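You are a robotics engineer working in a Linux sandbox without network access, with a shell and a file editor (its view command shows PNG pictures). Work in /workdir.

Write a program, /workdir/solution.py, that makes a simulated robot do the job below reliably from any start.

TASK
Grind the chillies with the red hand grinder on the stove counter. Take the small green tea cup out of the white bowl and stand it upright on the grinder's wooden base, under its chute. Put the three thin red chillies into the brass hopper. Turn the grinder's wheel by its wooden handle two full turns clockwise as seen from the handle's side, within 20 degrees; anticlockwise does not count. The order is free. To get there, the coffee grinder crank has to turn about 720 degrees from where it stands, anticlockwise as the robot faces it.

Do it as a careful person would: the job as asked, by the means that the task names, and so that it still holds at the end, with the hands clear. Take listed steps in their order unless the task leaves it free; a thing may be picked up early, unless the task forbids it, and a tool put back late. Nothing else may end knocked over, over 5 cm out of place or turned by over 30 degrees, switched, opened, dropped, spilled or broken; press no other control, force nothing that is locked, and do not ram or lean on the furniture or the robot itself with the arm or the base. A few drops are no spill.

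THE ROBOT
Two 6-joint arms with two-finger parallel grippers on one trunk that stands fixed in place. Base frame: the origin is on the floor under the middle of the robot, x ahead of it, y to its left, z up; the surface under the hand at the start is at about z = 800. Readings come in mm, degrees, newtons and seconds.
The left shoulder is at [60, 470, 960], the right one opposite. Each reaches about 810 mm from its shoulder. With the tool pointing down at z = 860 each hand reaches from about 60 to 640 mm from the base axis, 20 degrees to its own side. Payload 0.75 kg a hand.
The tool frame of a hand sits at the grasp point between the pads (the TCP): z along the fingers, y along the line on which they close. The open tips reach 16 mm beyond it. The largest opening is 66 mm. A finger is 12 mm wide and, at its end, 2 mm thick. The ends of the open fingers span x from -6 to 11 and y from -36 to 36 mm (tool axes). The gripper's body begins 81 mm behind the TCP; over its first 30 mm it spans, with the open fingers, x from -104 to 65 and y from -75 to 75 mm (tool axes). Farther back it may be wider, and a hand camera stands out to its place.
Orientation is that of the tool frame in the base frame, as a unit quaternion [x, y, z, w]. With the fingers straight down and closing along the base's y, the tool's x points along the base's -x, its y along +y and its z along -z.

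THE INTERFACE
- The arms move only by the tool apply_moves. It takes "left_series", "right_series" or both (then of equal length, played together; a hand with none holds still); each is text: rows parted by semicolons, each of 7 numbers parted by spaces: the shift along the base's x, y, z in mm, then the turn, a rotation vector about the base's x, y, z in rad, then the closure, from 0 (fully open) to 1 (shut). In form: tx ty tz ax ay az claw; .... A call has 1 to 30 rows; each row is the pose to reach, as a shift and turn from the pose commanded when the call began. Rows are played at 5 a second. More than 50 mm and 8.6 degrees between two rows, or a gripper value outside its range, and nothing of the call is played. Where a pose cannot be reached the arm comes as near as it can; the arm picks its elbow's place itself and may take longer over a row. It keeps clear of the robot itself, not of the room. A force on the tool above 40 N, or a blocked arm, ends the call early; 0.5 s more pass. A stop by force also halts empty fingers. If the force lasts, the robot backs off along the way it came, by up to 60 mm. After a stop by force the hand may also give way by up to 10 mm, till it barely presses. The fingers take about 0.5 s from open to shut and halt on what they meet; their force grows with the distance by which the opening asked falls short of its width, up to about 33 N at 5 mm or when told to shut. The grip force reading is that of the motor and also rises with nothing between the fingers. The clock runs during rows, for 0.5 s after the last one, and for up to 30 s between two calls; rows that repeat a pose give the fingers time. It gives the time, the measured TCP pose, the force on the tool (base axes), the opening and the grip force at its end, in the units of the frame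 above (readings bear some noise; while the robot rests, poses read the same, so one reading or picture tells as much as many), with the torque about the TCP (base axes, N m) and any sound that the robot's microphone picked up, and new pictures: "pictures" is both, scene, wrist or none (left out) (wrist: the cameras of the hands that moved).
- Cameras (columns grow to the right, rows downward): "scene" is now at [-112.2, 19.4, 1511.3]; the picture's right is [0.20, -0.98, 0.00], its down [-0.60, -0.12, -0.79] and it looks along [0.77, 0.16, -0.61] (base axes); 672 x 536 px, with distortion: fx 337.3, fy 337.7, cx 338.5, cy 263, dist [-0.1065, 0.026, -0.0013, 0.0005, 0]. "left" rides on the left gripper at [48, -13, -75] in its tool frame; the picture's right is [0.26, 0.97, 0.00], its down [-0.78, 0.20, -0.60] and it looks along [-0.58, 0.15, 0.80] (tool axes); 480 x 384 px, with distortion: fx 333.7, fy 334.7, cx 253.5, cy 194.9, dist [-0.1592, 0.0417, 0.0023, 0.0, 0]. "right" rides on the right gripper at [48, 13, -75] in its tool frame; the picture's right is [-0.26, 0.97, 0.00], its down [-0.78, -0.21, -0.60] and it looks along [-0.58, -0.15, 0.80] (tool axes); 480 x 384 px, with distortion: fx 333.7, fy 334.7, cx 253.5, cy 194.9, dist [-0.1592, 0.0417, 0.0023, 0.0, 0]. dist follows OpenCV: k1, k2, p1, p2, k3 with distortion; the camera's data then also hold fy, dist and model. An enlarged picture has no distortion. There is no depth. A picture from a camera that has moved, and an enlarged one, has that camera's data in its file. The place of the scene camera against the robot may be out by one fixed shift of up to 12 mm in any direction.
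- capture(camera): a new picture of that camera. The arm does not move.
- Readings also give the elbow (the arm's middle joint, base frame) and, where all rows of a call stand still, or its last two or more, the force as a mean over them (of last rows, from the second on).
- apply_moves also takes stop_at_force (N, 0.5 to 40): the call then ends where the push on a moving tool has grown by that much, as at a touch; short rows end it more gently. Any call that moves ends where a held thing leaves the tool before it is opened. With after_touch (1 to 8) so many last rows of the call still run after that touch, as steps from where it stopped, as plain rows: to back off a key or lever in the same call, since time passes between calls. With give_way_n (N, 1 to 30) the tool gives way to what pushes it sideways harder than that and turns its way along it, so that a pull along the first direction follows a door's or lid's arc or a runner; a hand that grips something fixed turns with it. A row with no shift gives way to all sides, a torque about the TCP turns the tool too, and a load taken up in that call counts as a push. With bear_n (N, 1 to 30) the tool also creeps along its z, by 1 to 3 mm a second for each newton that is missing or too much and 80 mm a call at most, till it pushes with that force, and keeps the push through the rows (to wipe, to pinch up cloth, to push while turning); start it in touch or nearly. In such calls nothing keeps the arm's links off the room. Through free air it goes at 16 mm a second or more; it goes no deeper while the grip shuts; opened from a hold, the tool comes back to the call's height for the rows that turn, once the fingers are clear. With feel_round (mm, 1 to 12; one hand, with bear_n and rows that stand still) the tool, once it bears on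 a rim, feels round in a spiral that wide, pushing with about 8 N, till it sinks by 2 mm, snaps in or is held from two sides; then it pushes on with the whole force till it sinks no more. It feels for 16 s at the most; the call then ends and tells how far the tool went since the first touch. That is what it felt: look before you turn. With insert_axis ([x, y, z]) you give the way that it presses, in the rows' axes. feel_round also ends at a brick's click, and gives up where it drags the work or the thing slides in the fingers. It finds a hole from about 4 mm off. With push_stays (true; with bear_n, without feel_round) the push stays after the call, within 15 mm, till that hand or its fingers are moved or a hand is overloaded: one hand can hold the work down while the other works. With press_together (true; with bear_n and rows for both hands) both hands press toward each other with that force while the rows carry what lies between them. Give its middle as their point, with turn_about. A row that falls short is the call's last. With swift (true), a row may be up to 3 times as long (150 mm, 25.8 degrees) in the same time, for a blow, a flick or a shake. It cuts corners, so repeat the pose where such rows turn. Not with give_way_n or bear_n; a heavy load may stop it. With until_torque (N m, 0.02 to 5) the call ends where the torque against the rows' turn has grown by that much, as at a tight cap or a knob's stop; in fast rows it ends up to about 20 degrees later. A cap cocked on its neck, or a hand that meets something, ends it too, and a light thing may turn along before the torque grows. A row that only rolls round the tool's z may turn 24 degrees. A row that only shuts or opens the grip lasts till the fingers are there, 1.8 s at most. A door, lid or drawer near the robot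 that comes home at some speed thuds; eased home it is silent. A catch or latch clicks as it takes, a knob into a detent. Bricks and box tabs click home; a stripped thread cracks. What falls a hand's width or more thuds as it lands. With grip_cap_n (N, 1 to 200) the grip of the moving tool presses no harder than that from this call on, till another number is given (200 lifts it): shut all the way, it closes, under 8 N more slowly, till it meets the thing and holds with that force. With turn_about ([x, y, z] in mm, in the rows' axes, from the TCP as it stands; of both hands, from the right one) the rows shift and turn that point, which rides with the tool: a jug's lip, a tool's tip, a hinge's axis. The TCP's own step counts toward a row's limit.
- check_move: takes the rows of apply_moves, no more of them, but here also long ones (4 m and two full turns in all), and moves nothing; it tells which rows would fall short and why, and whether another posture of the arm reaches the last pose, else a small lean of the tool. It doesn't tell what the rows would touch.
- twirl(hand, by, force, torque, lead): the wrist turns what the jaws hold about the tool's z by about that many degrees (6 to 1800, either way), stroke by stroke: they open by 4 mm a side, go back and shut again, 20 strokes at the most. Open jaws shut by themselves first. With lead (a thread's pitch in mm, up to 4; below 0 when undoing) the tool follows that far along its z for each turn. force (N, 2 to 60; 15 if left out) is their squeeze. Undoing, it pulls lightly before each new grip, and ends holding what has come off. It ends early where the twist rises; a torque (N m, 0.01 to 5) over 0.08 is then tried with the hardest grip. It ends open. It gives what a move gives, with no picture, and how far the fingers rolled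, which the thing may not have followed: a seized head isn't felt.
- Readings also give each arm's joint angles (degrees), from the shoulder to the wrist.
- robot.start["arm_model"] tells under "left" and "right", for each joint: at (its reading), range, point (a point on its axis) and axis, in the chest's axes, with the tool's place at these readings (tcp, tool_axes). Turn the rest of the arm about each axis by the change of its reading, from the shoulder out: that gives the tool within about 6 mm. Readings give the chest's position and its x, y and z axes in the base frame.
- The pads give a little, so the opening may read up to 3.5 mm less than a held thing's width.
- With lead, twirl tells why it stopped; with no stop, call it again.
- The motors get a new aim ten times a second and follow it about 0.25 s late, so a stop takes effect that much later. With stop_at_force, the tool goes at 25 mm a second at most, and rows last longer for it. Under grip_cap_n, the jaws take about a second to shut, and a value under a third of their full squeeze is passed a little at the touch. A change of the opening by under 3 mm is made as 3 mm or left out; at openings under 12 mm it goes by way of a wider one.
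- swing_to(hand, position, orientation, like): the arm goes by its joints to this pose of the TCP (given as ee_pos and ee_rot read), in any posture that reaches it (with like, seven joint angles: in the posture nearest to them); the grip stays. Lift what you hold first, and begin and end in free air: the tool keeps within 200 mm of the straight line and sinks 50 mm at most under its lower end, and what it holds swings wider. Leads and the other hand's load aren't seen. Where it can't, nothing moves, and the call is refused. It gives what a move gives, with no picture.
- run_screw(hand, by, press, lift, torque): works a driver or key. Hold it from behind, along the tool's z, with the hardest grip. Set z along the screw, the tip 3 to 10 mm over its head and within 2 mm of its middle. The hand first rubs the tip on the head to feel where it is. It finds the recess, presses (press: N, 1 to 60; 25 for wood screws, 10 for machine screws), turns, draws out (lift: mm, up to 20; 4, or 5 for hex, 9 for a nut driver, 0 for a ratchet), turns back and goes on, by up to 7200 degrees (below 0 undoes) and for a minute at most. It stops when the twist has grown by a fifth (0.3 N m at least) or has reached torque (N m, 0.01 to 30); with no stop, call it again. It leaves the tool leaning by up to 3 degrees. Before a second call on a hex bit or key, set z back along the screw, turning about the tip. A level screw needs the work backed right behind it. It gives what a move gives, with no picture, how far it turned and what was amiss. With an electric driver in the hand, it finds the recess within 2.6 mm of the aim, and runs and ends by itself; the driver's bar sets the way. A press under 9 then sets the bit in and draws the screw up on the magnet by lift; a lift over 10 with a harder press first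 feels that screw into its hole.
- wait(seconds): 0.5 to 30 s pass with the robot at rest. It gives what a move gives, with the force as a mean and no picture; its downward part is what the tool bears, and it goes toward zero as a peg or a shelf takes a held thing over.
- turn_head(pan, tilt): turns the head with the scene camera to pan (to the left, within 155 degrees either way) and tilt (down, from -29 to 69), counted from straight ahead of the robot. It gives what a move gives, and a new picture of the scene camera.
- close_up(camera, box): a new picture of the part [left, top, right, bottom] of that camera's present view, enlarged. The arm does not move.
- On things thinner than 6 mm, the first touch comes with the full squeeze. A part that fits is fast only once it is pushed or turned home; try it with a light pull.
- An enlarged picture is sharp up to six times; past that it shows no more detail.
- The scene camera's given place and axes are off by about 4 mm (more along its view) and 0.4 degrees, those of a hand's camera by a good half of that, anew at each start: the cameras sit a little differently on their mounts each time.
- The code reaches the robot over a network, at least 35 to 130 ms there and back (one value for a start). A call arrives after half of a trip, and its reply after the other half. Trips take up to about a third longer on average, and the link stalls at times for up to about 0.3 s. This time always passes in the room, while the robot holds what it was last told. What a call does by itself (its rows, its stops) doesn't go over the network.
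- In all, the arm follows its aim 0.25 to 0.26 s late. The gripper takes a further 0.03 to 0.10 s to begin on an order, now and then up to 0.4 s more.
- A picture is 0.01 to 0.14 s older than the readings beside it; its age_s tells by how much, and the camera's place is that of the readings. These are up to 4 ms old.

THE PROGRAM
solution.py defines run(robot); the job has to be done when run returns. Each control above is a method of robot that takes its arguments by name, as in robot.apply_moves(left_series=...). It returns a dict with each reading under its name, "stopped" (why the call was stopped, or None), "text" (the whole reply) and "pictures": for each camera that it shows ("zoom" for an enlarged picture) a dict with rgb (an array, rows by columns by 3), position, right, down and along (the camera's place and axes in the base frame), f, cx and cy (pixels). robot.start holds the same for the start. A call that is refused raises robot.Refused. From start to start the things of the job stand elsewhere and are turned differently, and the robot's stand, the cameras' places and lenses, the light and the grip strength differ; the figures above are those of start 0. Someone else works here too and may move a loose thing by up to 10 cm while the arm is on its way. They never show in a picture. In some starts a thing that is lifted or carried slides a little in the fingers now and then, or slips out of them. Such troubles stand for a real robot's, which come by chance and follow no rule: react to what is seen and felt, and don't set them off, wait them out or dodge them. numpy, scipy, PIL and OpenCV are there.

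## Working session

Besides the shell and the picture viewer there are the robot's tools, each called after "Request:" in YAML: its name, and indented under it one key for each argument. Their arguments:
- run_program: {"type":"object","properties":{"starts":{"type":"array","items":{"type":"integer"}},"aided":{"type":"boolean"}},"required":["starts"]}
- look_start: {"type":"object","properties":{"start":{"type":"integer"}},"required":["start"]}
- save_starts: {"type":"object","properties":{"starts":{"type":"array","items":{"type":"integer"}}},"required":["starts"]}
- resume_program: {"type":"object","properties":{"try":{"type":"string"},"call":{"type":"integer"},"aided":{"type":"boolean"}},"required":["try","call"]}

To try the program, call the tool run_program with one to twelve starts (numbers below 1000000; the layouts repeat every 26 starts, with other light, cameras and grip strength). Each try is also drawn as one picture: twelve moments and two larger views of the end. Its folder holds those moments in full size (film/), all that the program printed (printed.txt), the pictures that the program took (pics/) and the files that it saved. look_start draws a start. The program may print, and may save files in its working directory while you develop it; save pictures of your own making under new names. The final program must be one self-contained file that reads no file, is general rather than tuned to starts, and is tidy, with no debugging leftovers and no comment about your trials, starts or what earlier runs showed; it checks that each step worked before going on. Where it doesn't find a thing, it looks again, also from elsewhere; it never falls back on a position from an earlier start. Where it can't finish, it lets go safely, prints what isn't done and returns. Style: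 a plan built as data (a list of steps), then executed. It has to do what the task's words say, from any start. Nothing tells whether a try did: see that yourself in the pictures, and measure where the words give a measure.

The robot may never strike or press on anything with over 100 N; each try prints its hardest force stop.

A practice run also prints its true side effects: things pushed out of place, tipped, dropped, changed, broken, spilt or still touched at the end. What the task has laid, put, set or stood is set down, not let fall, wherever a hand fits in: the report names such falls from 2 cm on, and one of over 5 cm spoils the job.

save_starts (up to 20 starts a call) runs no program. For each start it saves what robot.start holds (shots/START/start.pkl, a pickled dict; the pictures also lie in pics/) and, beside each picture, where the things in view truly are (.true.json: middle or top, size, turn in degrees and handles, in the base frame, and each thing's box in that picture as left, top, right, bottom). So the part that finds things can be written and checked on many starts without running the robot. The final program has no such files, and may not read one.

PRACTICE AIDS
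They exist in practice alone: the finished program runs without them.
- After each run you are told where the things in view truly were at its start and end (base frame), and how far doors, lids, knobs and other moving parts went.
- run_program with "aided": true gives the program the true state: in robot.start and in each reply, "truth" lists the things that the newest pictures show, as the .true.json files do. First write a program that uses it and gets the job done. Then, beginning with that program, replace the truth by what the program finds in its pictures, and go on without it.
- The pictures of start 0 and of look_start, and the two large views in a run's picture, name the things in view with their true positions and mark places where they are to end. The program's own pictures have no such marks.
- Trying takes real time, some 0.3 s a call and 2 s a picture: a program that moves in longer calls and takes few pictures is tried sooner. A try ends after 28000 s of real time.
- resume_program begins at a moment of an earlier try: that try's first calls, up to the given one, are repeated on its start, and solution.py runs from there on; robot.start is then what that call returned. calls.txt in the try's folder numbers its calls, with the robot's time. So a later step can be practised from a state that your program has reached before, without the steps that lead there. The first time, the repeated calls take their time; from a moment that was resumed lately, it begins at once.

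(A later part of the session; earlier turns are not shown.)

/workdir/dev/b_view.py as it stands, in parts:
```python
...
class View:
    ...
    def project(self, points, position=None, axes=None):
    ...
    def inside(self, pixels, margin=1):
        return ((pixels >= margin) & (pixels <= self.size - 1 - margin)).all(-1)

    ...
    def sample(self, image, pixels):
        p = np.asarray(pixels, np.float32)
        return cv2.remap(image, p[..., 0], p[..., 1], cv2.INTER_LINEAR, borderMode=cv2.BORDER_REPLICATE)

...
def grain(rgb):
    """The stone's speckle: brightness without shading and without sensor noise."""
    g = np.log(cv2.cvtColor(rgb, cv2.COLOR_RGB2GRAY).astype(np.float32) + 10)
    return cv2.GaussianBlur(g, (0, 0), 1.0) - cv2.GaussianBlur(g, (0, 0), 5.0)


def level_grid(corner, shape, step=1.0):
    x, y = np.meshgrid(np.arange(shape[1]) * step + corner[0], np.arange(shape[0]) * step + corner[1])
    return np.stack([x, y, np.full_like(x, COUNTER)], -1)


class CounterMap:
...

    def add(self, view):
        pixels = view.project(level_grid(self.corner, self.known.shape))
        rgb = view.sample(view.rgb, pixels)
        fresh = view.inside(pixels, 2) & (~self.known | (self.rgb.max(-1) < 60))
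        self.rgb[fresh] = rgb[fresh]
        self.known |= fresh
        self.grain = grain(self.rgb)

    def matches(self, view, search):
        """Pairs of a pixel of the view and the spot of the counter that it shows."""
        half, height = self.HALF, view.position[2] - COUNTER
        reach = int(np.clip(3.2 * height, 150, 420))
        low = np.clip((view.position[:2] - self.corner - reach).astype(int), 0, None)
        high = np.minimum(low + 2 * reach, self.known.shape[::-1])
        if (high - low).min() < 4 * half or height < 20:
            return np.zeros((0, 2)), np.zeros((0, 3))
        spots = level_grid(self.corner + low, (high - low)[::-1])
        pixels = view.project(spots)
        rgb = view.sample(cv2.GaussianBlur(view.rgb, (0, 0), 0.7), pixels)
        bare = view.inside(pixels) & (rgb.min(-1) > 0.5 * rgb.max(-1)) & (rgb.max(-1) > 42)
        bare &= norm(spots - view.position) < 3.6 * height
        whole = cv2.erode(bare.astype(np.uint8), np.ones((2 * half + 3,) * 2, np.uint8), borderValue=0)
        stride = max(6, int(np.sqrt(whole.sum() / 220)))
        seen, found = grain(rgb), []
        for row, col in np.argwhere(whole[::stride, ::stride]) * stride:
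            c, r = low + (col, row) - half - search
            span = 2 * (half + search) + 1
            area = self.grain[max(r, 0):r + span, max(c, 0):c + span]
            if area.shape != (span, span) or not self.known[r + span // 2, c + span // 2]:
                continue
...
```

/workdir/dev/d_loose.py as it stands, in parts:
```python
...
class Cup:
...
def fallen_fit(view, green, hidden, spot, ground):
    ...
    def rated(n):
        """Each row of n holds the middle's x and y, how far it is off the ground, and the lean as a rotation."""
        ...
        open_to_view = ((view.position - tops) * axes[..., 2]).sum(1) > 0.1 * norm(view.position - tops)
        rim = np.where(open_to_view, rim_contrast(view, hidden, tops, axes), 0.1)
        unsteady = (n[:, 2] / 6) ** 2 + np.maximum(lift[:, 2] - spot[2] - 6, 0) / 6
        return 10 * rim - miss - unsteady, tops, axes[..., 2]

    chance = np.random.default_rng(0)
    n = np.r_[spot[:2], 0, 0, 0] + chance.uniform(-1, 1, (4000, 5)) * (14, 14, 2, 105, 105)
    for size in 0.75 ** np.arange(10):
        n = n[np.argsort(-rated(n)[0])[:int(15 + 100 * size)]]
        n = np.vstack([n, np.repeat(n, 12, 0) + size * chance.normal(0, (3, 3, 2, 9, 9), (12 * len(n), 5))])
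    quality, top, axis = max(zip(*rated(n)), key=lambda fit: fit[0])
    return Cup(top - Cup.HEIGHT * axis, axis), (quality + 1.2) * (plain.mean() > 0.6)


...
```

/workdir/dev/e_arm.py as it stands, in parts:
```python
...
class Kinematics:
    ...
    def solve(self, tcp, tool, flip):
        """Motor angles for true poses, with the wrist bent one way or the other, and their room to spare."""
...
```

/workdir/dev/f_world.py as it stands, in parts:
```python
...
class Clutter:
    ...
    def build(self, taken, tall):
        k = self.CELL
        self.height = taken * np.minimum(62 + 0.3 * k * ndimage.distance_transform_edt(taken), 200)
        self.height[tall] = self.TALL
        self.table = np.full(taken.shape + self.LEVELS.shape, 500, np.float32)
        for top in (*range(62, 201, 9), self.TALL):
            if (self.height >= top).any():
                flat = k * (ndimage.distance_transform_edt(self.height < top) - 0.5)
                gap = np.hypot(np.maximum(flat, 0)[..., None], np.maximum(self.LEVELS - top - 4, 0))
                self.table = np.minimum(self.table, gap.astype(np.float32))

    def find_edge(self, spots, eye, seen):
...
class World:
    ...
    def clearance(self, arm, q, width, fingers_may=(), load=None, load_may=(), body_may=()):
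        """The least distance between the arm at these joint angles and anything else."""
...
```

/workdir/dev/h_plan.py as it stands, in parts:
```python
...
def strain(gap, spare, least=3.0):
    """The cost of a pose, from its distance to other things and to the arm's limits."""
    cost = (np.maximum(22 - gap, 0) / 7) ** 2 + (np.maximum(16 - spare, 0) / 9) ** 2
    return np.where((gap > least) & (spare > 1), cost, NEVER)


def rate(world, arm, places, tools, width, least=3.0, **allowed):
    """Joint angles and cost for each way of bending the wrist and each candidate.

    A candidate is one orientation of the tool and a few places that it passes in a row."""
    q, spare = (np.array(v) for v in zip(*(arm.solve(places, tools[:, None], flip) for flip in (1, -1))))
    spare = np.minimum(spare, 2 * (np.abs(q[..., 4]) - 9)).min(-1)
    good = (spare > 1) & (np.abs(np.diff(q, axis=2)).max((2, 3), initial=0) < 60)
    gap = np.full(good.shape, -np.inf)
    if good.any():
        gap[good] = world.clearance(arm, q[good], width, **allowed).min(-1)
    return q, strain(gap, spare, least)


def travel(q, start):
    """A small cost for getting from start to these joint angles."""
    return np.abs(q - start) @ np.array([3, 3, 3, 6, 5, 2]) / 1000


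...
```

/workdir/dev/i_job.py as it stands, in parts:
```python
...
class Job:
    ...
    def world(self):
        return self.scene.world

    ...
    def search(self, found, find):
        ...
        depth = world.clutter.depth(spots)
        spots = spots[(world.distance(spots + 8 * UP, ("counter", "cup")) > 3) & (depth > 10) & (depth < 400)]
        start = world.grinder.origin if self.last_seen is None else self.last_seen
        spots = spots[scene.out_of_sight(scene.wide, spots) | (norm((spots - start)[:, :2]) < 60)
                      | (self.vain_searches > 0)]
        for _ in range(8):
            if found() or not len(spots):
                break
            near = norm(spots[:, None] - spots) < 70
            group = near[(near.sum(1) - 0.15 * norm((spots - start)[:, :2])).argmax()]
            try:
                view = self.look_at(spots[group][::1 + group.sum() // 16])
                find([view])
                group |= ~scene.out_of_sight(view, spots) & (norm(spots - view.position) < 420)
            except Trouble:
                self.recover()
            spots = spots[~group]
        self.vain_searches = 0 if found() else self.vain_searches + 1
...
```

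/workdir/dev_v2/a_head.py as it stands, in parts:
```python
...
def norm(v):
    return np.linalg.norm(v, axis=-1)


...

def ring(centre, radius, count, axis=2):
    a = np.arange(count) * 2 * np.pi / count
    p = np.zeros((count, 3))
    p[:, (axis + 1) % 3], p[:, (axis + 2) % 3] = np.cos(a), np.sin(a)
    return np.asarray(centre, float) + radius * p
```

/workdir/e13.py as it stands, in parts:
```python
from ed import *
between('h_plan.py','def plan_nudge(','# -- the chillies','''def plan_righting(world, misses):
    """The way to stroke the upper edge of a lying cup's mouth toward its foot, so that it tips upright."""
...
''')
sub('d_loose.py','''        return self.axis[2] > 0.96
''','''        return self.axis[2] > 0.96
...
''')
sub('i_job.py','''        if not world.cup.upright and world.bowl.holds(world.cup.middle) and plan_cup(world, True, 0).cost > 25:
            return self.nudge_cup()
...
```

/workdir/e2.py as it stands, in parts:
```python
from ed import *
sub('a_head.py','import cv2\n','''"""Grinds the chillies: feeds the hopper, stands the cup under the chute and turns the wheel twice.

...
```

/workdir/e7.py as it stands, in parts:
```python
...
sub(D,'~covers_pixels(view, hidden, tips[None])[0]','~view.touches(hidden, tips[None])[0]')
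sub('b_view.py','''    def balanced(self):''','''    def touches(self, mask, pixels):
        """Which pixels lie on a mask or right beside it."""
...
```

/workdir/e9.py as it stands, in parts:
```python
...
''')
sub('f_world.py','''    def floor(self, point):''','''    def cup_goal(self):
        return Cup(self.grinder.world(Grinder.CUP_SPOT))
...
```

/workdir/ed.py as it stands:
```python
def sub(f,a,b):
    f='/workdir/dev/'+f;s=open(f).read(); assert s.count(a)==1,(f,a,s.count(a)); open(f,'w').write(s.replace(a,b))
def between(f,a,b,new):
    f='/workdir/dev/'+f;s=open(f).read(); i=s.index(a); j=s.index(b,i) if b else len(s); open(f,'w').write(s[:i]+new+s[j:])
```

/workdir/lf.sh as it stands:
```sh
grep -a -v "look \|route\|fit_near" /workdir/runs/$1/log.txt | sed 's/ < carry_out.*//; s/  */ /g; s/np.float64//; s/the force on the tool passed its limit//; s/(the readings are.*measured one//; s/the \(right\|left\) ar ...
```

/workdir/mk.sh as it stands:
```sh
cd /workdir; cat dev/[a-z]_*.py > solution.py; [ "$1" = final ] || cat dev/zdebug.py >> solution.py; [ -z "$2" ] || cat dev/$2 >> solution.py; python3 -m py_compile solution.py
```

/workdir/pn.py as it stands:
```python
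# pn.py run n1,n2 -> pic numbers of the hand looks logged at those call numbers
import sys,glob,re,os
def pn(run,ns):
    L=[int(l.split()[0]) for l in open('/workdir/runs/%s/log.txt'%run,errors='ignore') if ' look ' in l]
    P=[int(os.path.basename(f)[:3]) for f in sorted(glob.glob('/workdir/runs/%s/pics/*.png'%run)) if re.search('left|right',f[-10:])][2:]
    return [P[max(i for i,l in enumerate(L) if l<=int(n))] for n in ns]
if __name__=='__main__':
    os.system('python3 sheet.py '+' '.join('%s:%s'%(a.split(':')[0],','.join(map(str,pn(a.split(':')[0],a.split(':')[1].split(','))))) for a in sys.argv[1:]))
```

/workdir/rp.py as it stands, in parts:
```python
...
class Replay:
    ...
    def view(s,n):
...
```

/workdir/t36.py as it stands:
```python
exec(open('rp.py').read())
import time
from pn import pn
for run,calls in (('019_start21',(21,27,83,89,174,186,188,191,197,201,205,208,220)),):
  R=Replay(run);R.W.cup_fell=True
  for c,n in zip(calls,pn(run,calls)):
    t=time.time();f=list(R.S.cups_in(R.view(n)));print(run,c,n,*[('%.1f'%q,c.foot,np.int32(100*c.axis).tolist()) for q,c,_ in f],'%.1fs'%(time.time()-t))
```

```bash
cd /workdir && python3 - <<'E'
exec(open('ed.py').read())
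sub('a_head.py','''def ring(centre, radius, count, axis=2):''','''def slices(count, size):
    """Cuts a long range into parts, so that the arrays for each stay small."""
    return [slice(first, first + size) for first in range(0, max(count, 1), size)]


def ring(centre, radius, count, axis=2):''')
between('h_plan.py','''    q, spare = (np.array(v) for v in zip(*(arm.solve(places, tools[:, None], flip)''','''def travel(''','''    q, spare = np.zeros((2, *places.shape[:2], 6)), np.zeros((2, len(places)))
    for part in slices(len(places), 2000):
        for side, flip in enumerate((1, -1)):
            q[side, part], left = arm.solve(places[part], tools[part, None], flip)
            spare[side, part] = np.minimum(left, 2 * (np.abs(q[side, part, :, 4]) - 9)).min(-1)
    good = np.argwhere((spare > 1) & (np.abs(np.diff(q, axis=2)).max((2, 3), initial=0) < 60))
    gap = np.full(spare.shape, -np.inf)
    for part in slices(len(good), 1000 // places.shape[1]):
        chosen = tuple(good[part].T)
        gap[chosen] = world.clearance(arm, q[chosen], width, **allowed).min(-1)
    return q, strain(gap, spare, least)


''')
sub('a_head.py','range(0, max(count, 1), size)]','range(0, count, size)]')
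between('b_view.py','''    def add(self, view):''','''    def matches(''','''    def add(self, view):
        for rows in slices(len(self.known), 80):
            rgb, known = self.rgb[rows], self.known[rows]
            pixels = view.project(level_grid(self.corner + (0, rows.start), known.shape))
            fresh = view.inside(pixels, 2) & (~known | (rgb.max(-1) < 60))
            rgb[fresh] = view.sample(view.rgb, pixels)[fresh]
            known |= fresh
        self.grain = grain(self.rgb)

''')
sub('b_view.py','''        spots = level_grid(self.corner + low, (high - low)[::-1])
        pixels = view.project(spots)
''','''        spots = level_grid(self.corner + low, (high - low)[::-1])
        pixels = np.vstack([np.float32(view.project(spots[rows])) for rows in slices(len(spots), 80)])
''')
sub('b_view.py','''        bare &= norm(spots - view.position) < 3.6 * height
''','''        bare &= np.hypot(spots[:1, :, 0] - view.position[0], spots[:, :1, 1] - view.position[1]) < 3.46 * height
''')
sub('f_world.py','''                flat = k * (ndimage.distance_transform_edt(self.height < top) - 0.5)
                gap = np.hypot(np.maximum(flat, 0)[..., None], np.maximum(self.LEVELS - top - 4, 0))
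                self.table = np.minimum(self.table, gap.astype(np.float32))
''','''                flat = k * np.maximum(ndimage.distance_transform_edt(self.height < top) - 0.5, 0)
                for row, gaps in zip(self.table, flat):
                    np.minimum(row, np.hypot(gaps[:, None], np.maximum(self.LEVELS - top - 4, 0)), out=row)
''')
sub('i_job.py','''            near = norm(spots[:, None] - spots) < 70
''','''            near = np.array([norm(spots - spot) < 70 for spot in spots])
''')
E
python3 mem.py 1
```

```text
after import 121
synth          peak +  34 MB kept + 26  rss 148 max 148  0.9s 
spot_grinder   peak +  17 MB kept +  0  rss 154 max 154  0.1s 
fit_grinder    peak +  14 MB kept +  0  rss 155 max 155  0.7s 
crank_angle    peak +  26 MB kept +  0  rss 143 max 166  1.0s 
counter.add    peak +  18 MB kept +  5  rss 162 max 166  0.2s 
locate         peak +  27 MB kept +  0  rss 154 max 185  0.7s 
clutter        peak +  42 MB kept + 26  rss 199 max 199  2.1s 
vantage        peak +   5 MB kept +  0  rss 173 max 199  0.1s 
plan_chilli    peak +  35 MB kept +  0  rss 197 max 199  8.3s 13.690432057877752
plan_cup       peak +  15 MB kept +  2  rss 197 max 199  2.5s 9.890469371983617
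righting       peak +  10 MB kept +  3  rss 197 max 199  0.4s 21.849863881439617
strokes        peak +  30 MB kept +  0  rss 197 max 199  3.0s 54.62866723153931
drag           peak +   4 MB kept +  0  rss 197 max 199  0.4s 3.1011300296124644
```

```bash
cd /workdir && python3 - <<'E'
exec(open('ed.py').read())
sub('d_loose.py','''        n = n[np.argsort(-rated(n)[0])[:int(15 + 100 * size)]]
''','''        quality = np.concatenate([rated(n[part])[0] for part in slices(len(n), 500)])
        n = n[np.argsort(-quality)[:int(15 + 100 * size)]]
''')
E
python3 t36.py | tail -3; for s in 104 114 122; do echo == $s; grep -a "survey\|find_cup\|prepare.* way \[[0-9]*, [0-9]*, [34][0-9]\] \|grip.*(0, 18)\|place_gr\|TROUBLE\|onward (arr" runs/022_start$s/log.txt | sed 's/  */ /g; s/ angle.*//' | cut -c1-130; done; grep -a -B3 -A8 TROUBLE runs/022_start114/log.txt | grep -a fit_near | sed 's/  */ /g'
```

```text
019_start21 205 238 ('10.6', array([693.5, -69.6, 819.8]), [-27, -21, 93]) 0.4s
019_start21 208 241 ('9.2', array([691. , -69.8, 818.9]), [-17, -20, 96]) 0.4s
019_start21 220 254 ('10.8', array([472.6,  86.7, 818. ]), [0, 0, 99]) 0.3s
== 104
 10 1 find_cup True [629.6 -82.1 814. ] (19s)
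 10 1 survey [522.4 165.9 800. ] -2.3
 80 194 prepare right 13.9 way [49, 0, 35] z [ 71 25 -65] at [626 -83 855] onward None (53s)
 83 202 find_cup True [622.9 -82.2 814. ] 
 86 206 find_cup False [622.9 -82.2 814. ] 
 91 212 grip ('right', (0, 18), 54.7) (6s)
101 234 find_cup True [528. 117.8 818. ] 
109 242 find_cup True [528. 117.2 818. ] 
111 242 prepare left 2.9 way [424] z [ 91 20 -34] at [529 197 885] onward (array([353.3, 267.4, 800. ]), -2) 
120 299 place_grinder [351.8 265. 800. ] -3.5 
127 309 place_grinder [353.8 264.2 800. ] -3.2 
212 548 prepare left 3.0 way [424] z [ 91 19 -34] at [360 295 885] onward (array([522.4, 165.9, 800. ]), -2) 
222 576 place_grinder [524. 166.8 800. ] -1.5 
229 586 place_grinder [511.2 165.7 800. ] -11.4 
236 586 find_cup True [510.2 112.2 818. ] 
== 114
 10 1 find_cup True [ 688.7 -129.9 814. ] (20s)
 10 1 survey [524.6 35.4 800. ] -89.5
110 242 prepare right 14.0 way [49, 0, 35] z [ 69 28 -65] at [ 685 -131 855] onward None 
115 256 find_cup True [ 687.1 -131.5 814. ] 
121 263 find_cup True [ 687.2 -129.6 814. ] 
127 271 grip ('right', (0, 18), 54.1) (6s)
131 283 place_grinder [529. 36.6 800. ] -91.0 
131 283 TROUBLE the grinder has been moved < expect_grinder < leave_cup < stand_cup < carry_out < run < run
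143 297 find_cup True [473.3 39.1 818. ] 
145 305 place_grinder [524.7 35.4 800. ] -89.5 
151 305 find_cup True [475.1 37.8 818. ] 
239 503 find_cup True [474.3 38. 818. ] 
== 122
 10 1 find_cup True [640.9 -84.5 814. ] (17s)
 10 1 survey [436.8 30.2 800. ] -23.1
 77 194 prepare right 11.1 way [37, 0, 35] z [ 37 46 -79] at [639 -86 856] onward None (5s)
 82 209 find_cup True [639.8 -81.9 814. ] 
 88 216 find_cup True [644.6 -78.5 814.4] 
 94 224 grip ('right', (0, 18), 56.4) (5s)
104 242 find_cup True [411.4 -22. 818. ] 
112 248 find_cup True [412.1 -24. 818. ] 
114 248 prepare left 2.9 way [440] z [ 73 -58 -34] at [453 54 885] onward (array([373.5, -70.9, 800. ]), -23) 
125 305 place_grinder [378. -72.5 800. ] -18.5 
134 317 place_grinder [370.9 -69. 800. ] -26.4 
212 511 prepare left 2.9 way [423] z [ 51 -78 -34] at [387 -46 885] onward (array([436.8, 30.2, 800. ]), -23) 
222 537 place_grinder [409.9 10.4 800. ] -30.2 
231 548 place_grinder [410.8 9.5 800. ] -26.7 
231 548 prepare left 2.9 way [387] z [ 70 -62 -34] at [428 32 885] onward (array([436.8, 30.2, 800. ]), -23) 
240 568 place_grinder [429. 24.7 800. ] -27.7 
249 579 place_grinder [429.2 24.8 800. ] -25.7 
256 579 find_cup True [402.3 -30.9 818. ] 
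131 283 fit_near 0.68 [529. 36.6 800. ] -91.0 
133 284 fit_near 0.65 [528.8 36.4 800. ] -90.9 
```

```bash
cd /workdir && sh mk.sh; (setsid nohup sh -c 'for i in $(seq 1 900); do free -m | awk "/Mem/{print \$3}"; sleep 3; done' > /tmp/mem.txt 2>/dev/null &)
```

```text
(no output)
```

Request:
run_program:
  starts: [131,150,153,130,139,146,151,155,136,145,149,144]

```text
start 131: the program ran to its end; ended at 459 s after 198 calls; force stops 0; side effects: chilli was let fall 3 cm into its place; picture: runs/023_start131/film.png
truly, at the start (base frame, mm): tea cup middle [635.0, -86.0, 837.0], turned -90.0 degrees; coffee grinder chute top [432.0, 66.0, 818.0], turned 36.0 degrees; chilli middle [502.0, -129.0, 805.0], turned 94.0 degrees; coffee grinder middle [402.0, 109.0, 936.0], turned 36.0 degrees; chilli middle [513.0, 365.0, 805.0], turned -75.0 degrees; chilli middle [469.0, -277.0, 805.0], turned 136.0 degrees; coffee grinder crank middle [440.0, 157.0, 962.0], turned to 0.1 degrees (shut 0.0, open 360.0); hob right zone button middle [600.0, 490.0, 860.0], slid to -0.0 (shut 0.0, open 2.0); annatto oil bottle middle [660.0, -485.0, 918.0], turned -90.0 degrees; hob plus button middle [600.0, 620.0, 860.0], slid to -0.0 (shut 0.0, open 2.0)
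truly, at the end (base frame, mm): tea cup middle [434.0, 70.0, 841.0], turned -49.0 degrees; coffee grinder chute top [432.0, 67.0, 818.0], turned 36.0 degrees; chilli middle [383.0, 130.0, 1021.0], turned -178.0 degrees; coffee grinder middle [401.0, 109.0, 936.0], turned 36.0 degrees; chilli middle [379.0, 121.0, 1021.0], turned -179.0 degrees; chilli middle [385.0, 136.0, 1017.0], turned -113.0 degrees; coffee grinder crank middle [440.0, 158.0, 962.0], turned to -717.2 degrees (shut 0.0, open 360.0); hob right zone button middle [600.0, 490.0, 860.0], slid to -0.0 (shut 0.0, open 2.0); hob plus button middle [600.0, 620.0, 860.0], slid to -0.0 (shut 0.0, open 2.0)
truly, parts that move: coffee grinder crank turns from 0 (shut) to 360 (open) degrees: 0.1 at the start, -717.2 to 0.1 on the way, -717.2 at the end; hob right zone button slides from 0 (shut) to 2 (open) mm: -0 at the start, -0 to -0 on the way, -0 at the end; hob plus button slides from 0 (shut) to 2 (open) mm: -0 at the start, -0 to -0 on the way, -0 at the end; hob power button slides from 0 (shut) to 2 (open) mm: -0 at the start, -0 to -0 on the way, -0 at the end; hob minus button slides from 0 (shut) to 2 (open) mm: -0 at the start, -0 to -0 on the way, -0 at the end
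Done: put the chillies into the hopper.
Done: stand the cup under the chute.
Done: turn the wheel twice.
Done: put the grinder back.
Done: draw the hands back.

start 150: the program ran to its end; ended at 517 s after 229 calls; force stops 0; side effects: none; picture: runs/023_start150/film.png
truly, at the start (base frame, mm): coffee grinder chute top [120.0, 818.0, 818.0], turned 0.0 degrees; chilli middle [403.0, 799.0, 805.0], turned -52.0 degrees; coffee grinder middle [120.0, 870.0, 936.0], turned 0.0 degrees; chilli middle [3.0, 780.0, 805.0], turned 135.0 degrees; chilli middle [227.0, 882.0, 805.0], turned 86.0 degrees; coffee grinder crank middle [179.0, 887.0, 962.0], turned to 0.1 degrees (shut 0.0, open 360.0); stock powder jar lid middle [-8.0, 1090.0, 1015.0], turned 0.0 degrees; stock powder jar middle [-8.0, 1090.0, 912.0], turned 0.0 degrees
truly, at the end (base frame, mm): tea cup middle [117.0, 818.0, 841.0], turned -63.0 degrees; coffee grinder chute top [120.0, 818.0, 818.0], turned 0.0 degrees; coffee grinder middle [120.0, 870.0, 936.0], turned 0.0 degrees; coffee grinder crank middle [179.0, 887.0, 962.0], turned to -717.8 degrees (shut 0.0, open 360.0)
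truly, parts that move: coffee grinder crank turns from 0 (shut) to 360 (open) degrees: 0.1 at the start, -717.8 to 1.6 on the way, -717.8 at the end; hob right zone button slides from 0 (shut) to 2 (open) mm: -0 at the start, -0 to -0 on the way, -0 at the end; hob plus button slides from 0 (shut) to 2 (open) mm: -0 at the start, -0 to -0 on the way, -0 at the end
Done: put the chillies into the hopper.
Done: stand the cup under the chute.
Done: turn the wheel twice.
Done: put the grinder back.
Done: draw the hands back.

start 153: the program ran to its end; ended at 666 s after 285 calls; force stops 0; side effects: none; picture: runs/023_start153/film.png
truly, at the start (base frame, mm): tea cup middle [585.0, -136.0, 837.0], turned -90.0 degrees; coffee grinder chute top [349.0, 57.0, 818.0], turned -12.0 degrees; chilli middle [318.0, -270.0, 805.0], turned -9.0 degrees; coffee grinder middle [359.0, 108.0, 936.0], turned -12.0 degrees; chilli middle [501.0, 188.0, 805.0], turned -31.0 degrees; chilli middle [372.0, -107.0, 805.0], turned -98.0 degrees; coffee grinder crank middle [421.0, 112.0, 962.0], turned to 0.1 degrees (shut 0.0, open 360.0); hob right zone button middle [550.0, 440.0, 860.0], slid to -0.0 (shut 0.0, open 2.0); hob plus button middle [550.0, 570.0, 860.0], slid to -0.0 (shut 0.0, open 2.0); annatto oil bottle middle [610.0, -535.0, 918.0], turned -90.0 degrees; hob power button middle [550.0, 640.0, 860.0], slid to -0.0 (shut 0.0, open 2.0)
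truly, at the end (base frame, mm): tea cup middle [341.0, 55.0, 841.0], turned -64.0 degrees; chilli middle [374.0, 162.0, 1032.0], turned -121.0 degrees; coffee grinder middle [355.0, 113.0, 936.0], turned -13.0 degrees; chilli middle [364.0, 141.0, 1017.0], turned -156.0 degrees; coffee grinder crank middle [417.0, 115.0, 962.0], turned to -719.2 degrees (shut 0.0, open 360.0); hob right zone button middle [550.0, 440.0, 860.0], slid to -0.0 (shut 0.0, open 2.0); hob plus button middle [550.0, 570.0, 860.0], slid to -0.0 (shut 0.0, open 2.0); annatto oil bottle middle [610.0, -535.0, 918.0], turned -90.0 degrees; hob power button middle [550.0, 640.0, 860.0], slid to -0.0 (shut 0.0, open 2.0)
truly, parts that move: coffee grinder crank turns from 0 (shut) to 360 (open) degrees: 0.1 at the start, -719.4 to 0.8 on the way, -719.2 at the end; hob right zone button slides from 0 (shut) to 2 (open) mm: -0 at the start, -0 to -0 on the way, -0 at the end; hob plus button slides from 0 (shut) to 2 (open) mm: -0 at the start, -0 to -0 on the way, -0 at the end; hob power button slides from 0 (shut) to 2 (open) mm: -0 at the start, -0 to -0 on the way, -0 at the end; kettle lid turns from 0 (shut) to 82 (open) degrees: -0 at the start, -0 to -0 on the way, -0 at the end
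While trying to put the chillies into the hopper: the fingers did not close on the chilli.
While trying to put the chillies into the hopper: the chilli does not lie as expected.
Done: put the chillies into the hopper.
Done: stand the cup under the chute.
Done: turn the wheel twice.
Done: put the grinder back.
Done: draw the hands back.

start 130: the program ran to its end; ended at 544 s after 233 calls; force stops 0; side effects: none; picture: runs/023_start130/film.png
truly, at the start (base frame, mm): tea cup middle [635.0, -86.0, 837.0], turned -90.0 degrees; coffee grinder chute top [518.0, 111.0, 818.0], turned -2.0 degrees; chilli middle [376.0, -113.0, 805.0], turned -116.0 degrees; coffee grinder middle [520.0, 163.0, 936.0], turned -2.0 degrees; chilli middle [383.0, 240.0, 805.0], turned -110.0 degrees; chilli middle [376.0, -177.0, 805.0], turned -12.0 degrees; coffee grinder crank middle [580.0, 178.0, 962.0], turned to 0.1 degrees (shut 0.0, open 360.0); hob right zone button middle [600.0, 490.0, 860.0], slid to -0.0 (shut 0.0, open 2.0); annatto oil bottle middle [660.0, -485.0, 918.0], turned -90.0 degrees; hob plus button middle [600.0, 620.0, 860.0], slid to -0.0 (shut 0.0, open 2.0)
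truly, at the end (base frame, mm): tea cup middle [500.0, 115.0, 841.0], turned -86.0 degrees; coffee grinder chute top [491.0, 114.0, 818.0], turned -13.0 degrees; coffee grinder middle [503.0, 164.0, 936.0], turned -13.0 degrees; chilli middle [514.0, 196.0, 1017.0], turned 142.0 degrees; chilli middle [532.0, 206.0, 1032.0], turned 50.0 degrees; coffee grinder crank middle [565.0, 168.0, 962.0], turned to -718.1 degrees (shut 0.0, open 360.0); hob right zone button middle [600.0, 490.0, 860.0], slid to -0.0 (shut 0.0, open 2.0)
truly, parts that move: coffee grinder crank turns from 0 (shut) to 360 (open) degrees: 0.1 at the start, -718.4 to 0.5 on the way, -718.1 at the end; hob right zone button slides from 0 (shut) to 2 (open) mm: -0 at the start, -0 to -0 on the way, -0 at the end; hob plus button slides from 0 (shut) to 2 (open) mm: -0 at the start, -0 to -0 on the way, -0 at the end; hob power button slides from 0 (shut) to 2 (open) mm: -0 at the start, -0 to -0 on the way, -0 at the end; hob minus button slides from 0 (shut) to 2 (open) mm: -0 at the start, -0 to -0 on the way, -0 at the end; kettle lid turns from 0 (shut) to 82 (open) degrees: -0 at the start, -0 to -0 on the way, -0 at the end; kettle switch turns from 0 (shut) to 14 (open) degrees: 0 at the start, 0 to 0 on the way, 0 at the end; hob left zone button slides from 0 (shut) to 2 (open) mm: -0 at the start, -0 to -0 on the way, -0 at the end
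Done: put the chillies into the hopper.
Done: stand the cup under the chute.
Done: turn the wheel twice.
Done: put the grinder back.
Done: draw the hands back.

start 139: the program ran to its end; ended at 493 s after 164 calls; force stops 2, the hardest at 40 N; side effects: none; picture: runs/023_start139/film.png
truly, at the start (base frame, mm): tea cup middle [735.0, -186.0, 837.0], turned -90.0 degrees; chilli middle [559.0, -291.0, 805.0], turned -75.0 degrees; coffee grinder middle [485.0, -59.0, 936.0], turned 180.0 degrees; chilli middle [638.0, 198.0, 805.0], turned -4.0 degrees; chilli middle [584.0, -362.0, 805.0], turned -129.0 degrees; coffee grinder crank middle [426.0, -76.0, 962.0], turned to 0.1 degrees (shut 0.0, open 360.0)
truly, at the end (base frame, mm): tea cup middle [735.0, -202.0, 837.0], turned -72.0 degrees; coffee grinder middle [485.0, -59.0, 936.0], turned 180.0 degrees; chilli middle [480.0, -102.0, 1021.0], turned -46.0 degrees; coffee grinder crank middle [426.0, -76.0, 961.0], turned to -716.8 degrees (shut 0.0, open 360.0)
truly, parts that move: coffee grinder crank turns from 0 (shut) to 360 (open) degrees: 0.1 at the start, -716.8 to 0.1 on the way, -716.8 at the end; hob right zone button slides from 0 (shut) to 2 (open) mm: -0 at the start, -0 to -0 on the way, -0 at the end; hob plus button slides from 0 (shut) to 2 (open) mm: -0 at the start, -0 to -0 on the way, -0 at the end; hob power button slides from 0 (shut) to 2 (open) mm: -0 at the start, -0 to -0 on the way, -0 at the end
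While trying to stand the cup under the chute: the right arm was stopped: stopped in row 2 (right hand): the force on the tool passed its limit at 40 N (the readings are from after the stop); the commanded pose is now the measured one.
While drawing back: the right arm was stopped: stopped in row 4 (right hand): the force on the tool passed its limit at 40 N (the readings are from after the stop); the commanded pose is now the measured one.
While trying to stand the cup under the chute: the cup has been moved.
While trying to stand the cup under the chute: no hand gets there.
While trying to stand the cup under the chute: no hand gets there.
While trying to stand the cup under the chute: no hand gets there.
While trying to stand the cup under the chute: no hand gets there.
While trying to stand the cup under the chute: no hand gets there.
While trying to stand the cup under the chute: no hand gets there.
While trying to stand the cup under the chute: no hand gets there.
While trying to stand the cup under the chute: no hand gets there.
While trying to stand the cup under the chute: no hand gets there.
While trying to stand the cup under the chute: no hand gets there.
While trying to stand the cup under the chute: no hand gets there.
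While trying to stand the cup under the chute: no hand gets there.
Done: put the chillies into the hopper.
Not done: stand the cup under the chute.
Done: turn the wheel twice.
Done: put the grinder back.
Done: draw the hands back.

start 146: the program ran to its end; ended at 391 s after 170 calls; force stops 1, the hardest at 40 N; side effects: none; picture: runs/023_start146/film.png
truly, at the start (base frame, mm): tea cup middle [635.0, -286.0, 837.0], turned -90.0 degrees; coffee grinder chute top [350.0, -106.0, 818.0], turned -74.0 degrees; chilli middle [379.0, -369.0, 805.0], turned 89.0 degrees; coffee grinder middle [400.0, -91.0, 936.0], turned -74.0 degrees; chilli middle [465.0, 26.0, 805.0], turned 178.0 degrees; chilli middle [468.0, -246.0, 805.0], turned -102.0 degrees; coffee grinder crank middle [433.0, -144.0, 962.0], turned to 0.1 degrees (shut 0.0, open 360.0); hob power button middle [600.0, 490.0, 860.0], slid to -0.0 (shut 0.0, open 2.0); hob plus button middle [600.0, 420.0, 860.0], slid to -0.0 (shut 0.0, open 2.0); hob minus button middle [600.0, 560.0, 860.0], slid to -0.0 (shut 0.0, open 2.0)
truly, at the end (base frame, mm): tea cup middle [351.0, -105.0, 841.0], turned 136.0 degrees; coffee grinder middle [400.0, -92.0, 936.0], turned -74.0 degrees; chilli middle [429.0, -93.0, 1019.0], turned -152.0 degrees; coffee grinder crank middle [432.0, -145.0, 962.0], turned to -717.3 degrees (shut 0.0, open 360.0); hob power button middle [600.0, 490.0, 860.0], slid to -0.0 (shut 0.0, open 2.0); hob plus button middle [600.0, 420.0, 860.0], slid to -0.0 (shut 0.0, open 2.0); hob minus button middle [600.0, 560.0, 860.0], slid to -0.0 (shut 0.0, open 2.0)
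truly, parts that move: coffee grinder crank turns from 0 (shut) to 360 (open) degrees: 0.1 at the start, -717.3 to 0.6 on the way, -717.3 at the end; hob power button slides from 0 (shut) to 2 (open) mm: -0 at the start, -0 to -0 on the way, -0 at the end; hob plus button slides from 0 (shut) to 2 (open) mm: -0 at the start, -0 to -0 on the way, -0 at the end; hob minus button slides from 0 (shut) to 2 (open) mm: -0 at the start, -0 to -0 on the way, -0 at the end; hob right zone button slides from 0 (shut) to 2 (open) mm: -0 at the start, -0 to -0 on the way, -0 at the end
While trying to put the chillies into the hopper: the right arm was stopped: stopped in row 7 (right hand): the force on the tool passed its limit at 40 N (the readings are from after the stop); the commanded pose is now the measured one.
Done: put the chillies into the hopper.
Done: stand the cup under the chute.
Done: turn the wheel twice.
Done: put the grinder back.
Done: draw the hands back.

start 151: the program ran to its end; ended at 568 s after 259 calls; force stops 0; side effects: none; picture: runs/023_start151/film.png
truly, at the start (base frame, mm): tea cup middle [685.0, -86.0, 837.0], turned -90.0 degrees; coffee grinder chute top [468.0, 80.0, 818.0], turned -90.0 degrees; chilli middle [561.0, -338.0, 805.0], turned -83.0 degrees; coffee grinder middle [520.0, 80.0, 936.0], turned -90.0 degrees; chilli middle [474.0, 212.0, 805.0], turned 31.0 degrees; chilli middle [438.0, -81.0, 805.0], turned 80.0 degrees; coffee grinder crank middle [537.0, 21.0, 962.0], turned to 0.1 degrees (shut 0.0, open 360.0)
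truly, at the end (base frame, mm): tea cup middle [467.0, 79.0, 841.0], turned -110.0 degrees; coffee grinder chute top [466.0, 79.0, 818.0], turned -91.0 degrees; chilli middle [546.0, 75.0, 1024.0], turned 139.0 degrees; coffee grinder middle [518.0, 78.0, 936.0], turned -91.0 degrees; chilli middle [544.0, 69.0, 1018.0], turned 136.0 degrees; chilli middle [550.0, 76.0, 1018.0], turned 137.0 degrees; coffee grinder crank middle [534.0, 18.0, 961.0], turned to -716.6 degrees (shut 0.0, open 360.0)
truly, parts that move: coffee grinder crank turns from 0 (shut) to 360 (open) degrees: 0.1 at the start, -716.6 to 0.1 on the way, -716.6 at the end; hob right zone button slides from 0 (shut) to 2 (open) mm: -0 at the start, -0 to -0 on the way, -0 at the end; hob plus button slides from 0 (shut) to 2 (open) mm: -0 at the start, -0 to -0 on the way, -0 at the end
While trying to put the chillies into the hopper: the fingers did not close on the chilli.
While trying to put the chillies into the hopper: the right arm was stopped: stopped in row 7 (right hand): the held thing left the tool; the commanded pose is now the measured one.
Done: put the chillies into the hopper.
Done: stand the cup under the chute.
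Done: turn the wheel twice.
Done: put the grinder back.
Done: draw the hands back.

start 155: the program ran to its end; ended at 652 s after 324 calls; force stops 2, the hardest at 40 N; side effects: none; picture: runs/023_start155/film.png
truly, at the start (base frame, mm): tea cup middle [735.0, -136.0, 837.0], turned -90.0 degrees; coffee grinder chute top [442.0, -48.0, 818.0], turned -47.0 degrees; chilli middle [474.0, -276.0, 805.0], turned 122.0 degrees; coffee grinder middle [480.0, -12.0, 936.0], turned -47.0 degrees; chilli middle [457.0, 213.0, 805.0], turned 73.0 degrees; chilli middle [610.0, -195.0, 805.0], turned 12.0 degrees; coffee grinder crank middle [533.0, -45.0, 962.0], turned to 0.1 degrees (shut 0.0, open 360.0)
truly, at the end (base frame, mm): tea cup middle [453.0, -49.0, 841.0], turned -133.0 degrees; coffee grinder chute top [442.0, -48.0, 818.0], turned -47.0 degrees; coffee grinder middle [480.0, -12.0, 936.0], turned -47.0 degrees; chilli middle [503.0, 3.0, 1030.0], turned 153.0 degrees; coffee grinder crank middle [533.0, -45.0, 962.0], turned to -718.1 degrees (shut 0.0, open 360.0)
truly, parts that move: coffee grinder crank turns from 0 (shut) to 360 (open) degrees: 0.1 at the start, -718.1 to 1 on the way, -718.1 at the end; hob right zone button slides from 0 (shut) to 2 (open) mm: -0 at the start, -0 to -0 on the way, -0 at the end; hob plus button slides from 0 (shut) to 2 (open) mm: -0 at the start, -0 to -0 on the way, -0 at the end
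While trying to put the chillies into the hopper: the chilli does not lie as expected.
While trying to put the chillies into the hopper: the chilli does not lie as expected.
While trying to put the chillies into the hopper: the chilli does not lie as expected.
While trying to put the chillies into the hopper: the chilli does not lie as expected.
While trying to put the chillies into the hopper: the chilli does not lie as expected.
While trying to turn the wheel twice: the right arm was stopped: stopped in row 8 (right hand): the force on the tool passed its limit at 40 N (the readings are from after the stop); the commanded pose is now the measured one.
While trying to turn the wheel twice: the right arm was stopped: stopped in row 4 (right hand): the force on the tool passed its limit at 40 N (the readings are from after the stop); the commanded pose is now the measured one.
Done: put the chillies into the hopper.
Done: stand the cup under the chute.
Done: turn the wheel twice.
Done: put the grinder back.
Done: draw the hands back.

start 136: the program ran to its end; ended at 640 s after 290 calls; force stops 0; side effects: none; picture: runs/023_start136/film.png
truly, at the start (base frame, mm): tea cup middle [685.0, -136.0, 837.0], turned -90.0 degrees; coffee grinder chute top [429.0, -60.0, 818.0], turned -9.0 degrees; chilli middle [452.0, -235.0, 805.0], turned -141.0 degrees; coffee grinder middle [437.0, -9.0, 936.0], turned -9.0 degrees; chilli middle [467.0, 150.0, 805.0], turned 105.0 degrees; chilli middle [473.0, -293.0, 805.0], turned -15.0 degrees; coffee grinder crank middle [499.0, -1.0, 962.0], turned to 0.1 degrees (shut 0.0, open 360.0)
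truly, at the end (base frame, mm): tea cup middle [417.0, -72.0, 841.0], turned -100.0 degrees; coffee grinder chute top [413.0, -68.0, 818.0], turned -12.0 degrees; chilli middle [430.0, 14.0, 1017.0], turned -120.0 degrees; coffee grinder middle [424.0, -18.0, 936.0], turned -12.0 degrees; chilli middle [441.0, 7.0, 1025.0], turned -110.0 degrees; coffee grinder crank middle [485.0, -13.0, 963.0], turned to -722.5 degrees (shut 0.0, open 360.0)
truly, parts that move: coffee grinder crank turns from 0 (shut) to 360 (open) degrees: 0.1 at the start, -722.7 to 0.3 on the way, -722.5 at the end; hob right zone button slides from 0 (shut) to 2 (open) mm: -0 at the start, -0 to -0 on the way, -0 at the end; hob plus button slides from 0 (shut) to 2 (open) mm: -0 at the start, -0 to -0 on the way, -0 at the end; hob power button slides from 0 (shut) to 2 (open) mm: -0 at the start, -0 to -0 on the way, -0 at the end
While trying to put the chillies into the hopper: the fingers did not close on the chilli.
While trying to put the chillies into the hopper: the chilli does not lie as expected.
Done: put the chillies into the hopper.
Done: stand the cup under the chute.
Done: turn the wheel twice.
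Done: put the grinder back.
Done: draw the hands back.

start 145: the program ran to its end; ended at 775 s after 351 calls; force stops 0; side effects: chilli was let fall 3 cm into its place; picture: runs/023_start145/film.png
truly, at the start (base frame, mm): tea cup middle [635.0, -86.0, 837.0], turned -90.0 degrees; coffee grinder chute top [365.0, 13.0, 818.0], turned -29.0 degrees; chilli middle [459.0, -117.0, 805.0], turned -86.0 degrees; coffee grinder middle [390.0, 59.0, 936.0], turned -29.0 degrees; chilli middle [482.0, 335.0, 805.0], turned -56.0 degrees; chilli middle [347.0, -105.0, 805.0], turned 45.0 degrees; coffee grinder crank middle [450.0, 45.0, 962.0], turned to 0.1 degrees (shut 0.0, open 360.0); hob right zone button middle [600.0, 490.0, 860.0], slid to -0.0 (shut 0.0, open 2.0); annatto oil bottle middle [660.0, -485.0, 918.0], turned -90.0 degrees
truly, at the end (base frame, mm): tea cup middle [344.0, 19.0, 841.0], turned -116.0 degrees; coffee grinder chute top [345.0, 20.0, 818.0], turned -32.0 degrees; chilli middle [389.0, 92.0, 1017.0], turned -106.0 degrees; coffee grinder middle [372.0, 64.0, 936.0], turned -32.0 degrees; chilli middle [389.0, 90.0, 1023.0], turned -177.0 degrees; coffee grinder crank middle [432.0, 47.0, 962.0], turned to -720.4 degrees (shut 0.0, open 360.0); hob right zone button middle [600.0, 490.0, 860.0], slid to -0.0 (shut 0.0, open 2.0)
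truly, parts that move: coffee grinder crank turns from 0 (shut) to 360 (open) degrees: 0.1 at the start, -720.4 to 2 on the way, -720.4 at the end; hob right zone button slides from 0 (shut) to 2 (open) mm: -0 at the start, -0 to -0 on the way, -0 at the end; hob plus button slides from 0 (shut) to 2 (open) mm: -0 at the start, -0 to -0 on the way, -0 at the end; hob power button slides from 0 (shut) to 2 (open) mm: -0 at the start, -0 to -0 on the way, -0 at the end; hob minus button slides from 0 (shut) to 2 (open) mm: -0 at the start, -0 to -0 on the way, -0 at the end; kettle lid turns from 0 (shut) to 82 (open) degrees: -0 at the start, -0 to -0 on the way, -0 at the end
While trying to put the chillies into the hopper: the fingers did not close on the chilli.
While trying to put the chillies into the hopper: the chilli does not lie as expected.
While trying to stand the cup under the chute: the grinder has been moved.
While trying to stand the cup under the chute: the grinder has been moved.
While trying to stand the cup under the chute: the grinder has been moved.
While trying to stand the cup under the chute: the grinder has been moved.
Done: put the chillies into the hopper.
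Done: stand the cup under the chute.
Done: turn the wheel twice.
Done: put the grinder back.
Done: draw the hands back.

start 149: the program ran to its end; ended at 629 s after 238 calls; force stops 1, the hardest at 40 N; side effects: chilli was let fall 3 cm into its place; picture: runs/023_start149/film.png
truly, at the start (base frame, mm): tea cup middle [635.0, -86.0, 837.0], turned -90.0 degrees; coffee grinder chute top [468.0, 113.0, 818.0], turned 33.0 degrees; chilli middle [445.0, -209.0, 805.0], turned -72.0 degrees; coffee grinder middle [440.0, 157.0, 936.0], turned 33.0 degrees; chilli middle [528.0, 339.0, 805.0], turned 150.0 degrees; chilli middle [496.0, -37.0, 805.0], turned -62.0 degrees; coffee grinder crank middle [481.0, 203.0, 962.0], turned to 0.1 degrees (shut 0.0, open 360.0); hob right zone button middle [600.0, 490.0, 860.0], slid to -0.0 (shut 0.0, open 2.0); annatto oil bottle middle [660.0, -485.0, 918.0], turned -90.0 degrees; hob plus button middle [600.0, 620.0, 860.0], slid to -0.0 (shut 0.0, open 2.0)
truly, at the end (base frame, mm): tea cup middle [467.0, 113.0, 841.0], turned -62.0 degrees; coffee grinder chute top [469.0, 114.0, 818.0], turned 33.0 degrees; chilli middle [423.0, 189.0, 1025.0], turned -173.0 degrees; coffee grinder middle [441.0, 158.0, 936.0], turned 33.0 degrees; chilli middle [416.0, 183.0, 1020.0], turned 87.0 degrees; chilli middle [428.0, 180.0, 1017.0], turned 11.0 degrees; coffee grinder crank middle [481.0, 204.0, 961.0], turned to -715.6 degrees (shut 0.0, open 360.0)
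truly, parts that move: coffee grinder crank turns from 0 (shut) to 360 (open) degrees: 0.1 at the start, -715.6 to 1.6 on the way, -715.6 at the end; hob right zone button slides from 0 (shut) to 2 (open) mm: -0 at the start, -0 to -0 on the way, -0 at the end; hob plus button slides from 0 (shut) to 2 (open) mm: -0 at the start, -0 to -0 on the way, -0 at the end; kettle lid turns from 0 (shut) to 82 (open) degrees: -0 at the start, -0 to -0 on the way, -0 at the end
While trying to put the chillies into the hopper: the right arm was stopped: stopped in row 2 (right hand): the held thing left the tool; the commanded pose is now the measured one.
While trying to stand the cup under the chute: the right arm was stopped: stopped in row 4 (right hand): the force on the tool passed its limit at 40 N (the readings are from after the stop); the commanded pose is now the measured one.
Done: put the chillies into the hopper.
Done: stand the cup under the chute.
Done: turn the wheel twice.
Done: put the grinder back.
Done: draw the hands back.

start 144: the program ran to its end; ended at 508 s after 234 calls; force stops 0; side effects: none; picture: runs/023_start144/film.png
truly, at the start (base frame, mm): tea cup middle [685.0, -136.0, 837.0], turned -90.0 degrees; coffee grinder chute top [411.0, -71.0, 818.0], turned -42.0 degrees; chilli middle [511.0, -341.0, 805.0], turned 171.0 degrees; coffee grinder middle [446.0, -32.0, 936.0], turned -42.0 degrees; chilli middle [490.0, 173.0, 805.0], turned -59.0 degrees; chilli middle [487.0, -224.0, 805.0], turned 119.0 degrees; coffee grinder crank middle [501.0, -60.0, 962.0], turned to 0.1 degrees (shut 0.0, open 360.0)
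truly, at the end (base frame, mm): tea cup middle [414.0, -70.0, 841.0], turned -138.0 degrees; coffee grinder chute top [411.0, -71.0, 818.0], turned -43.0 degrees; chilli middle [471.0, -13.0, 1018.0], turned -138.0 degrees; coffee grinder middle [446.0, -33.0, 936.0], turned -43.0 degrees; chilli middle [460.0, -25.0, 1024.0], turned 178.0 degrees; chilli middle [465.0, -7.0, 1017.0], turned -134.0 degrees; coffee grinder crank middle [501.0, -61.0, 962.0], turned to -717.8 degrees (shut 0.0, open 360.0)
truly, parts that move: coffee grinder crank turns from 0 (shut) to 360 (open) degrees: 0.1 at the start, -717.8 to 0.1 on the way, -717.8 at the end; hob right zone button slides from 0 (shut) to 2 (open) mm: -0 at the start, -0 to -0 on the way, -0 at the end; hob plus button slides from 0 (shut) to 2 (open) mm: -0 at the start, -0 to -0 on the way, -0 at the end
Done: put the chillies into the hopper.
Done: stand the cup under the chute.
Done: turn the wheel twice.
Done: put the grinder back.
Done: draw the hands back.
```

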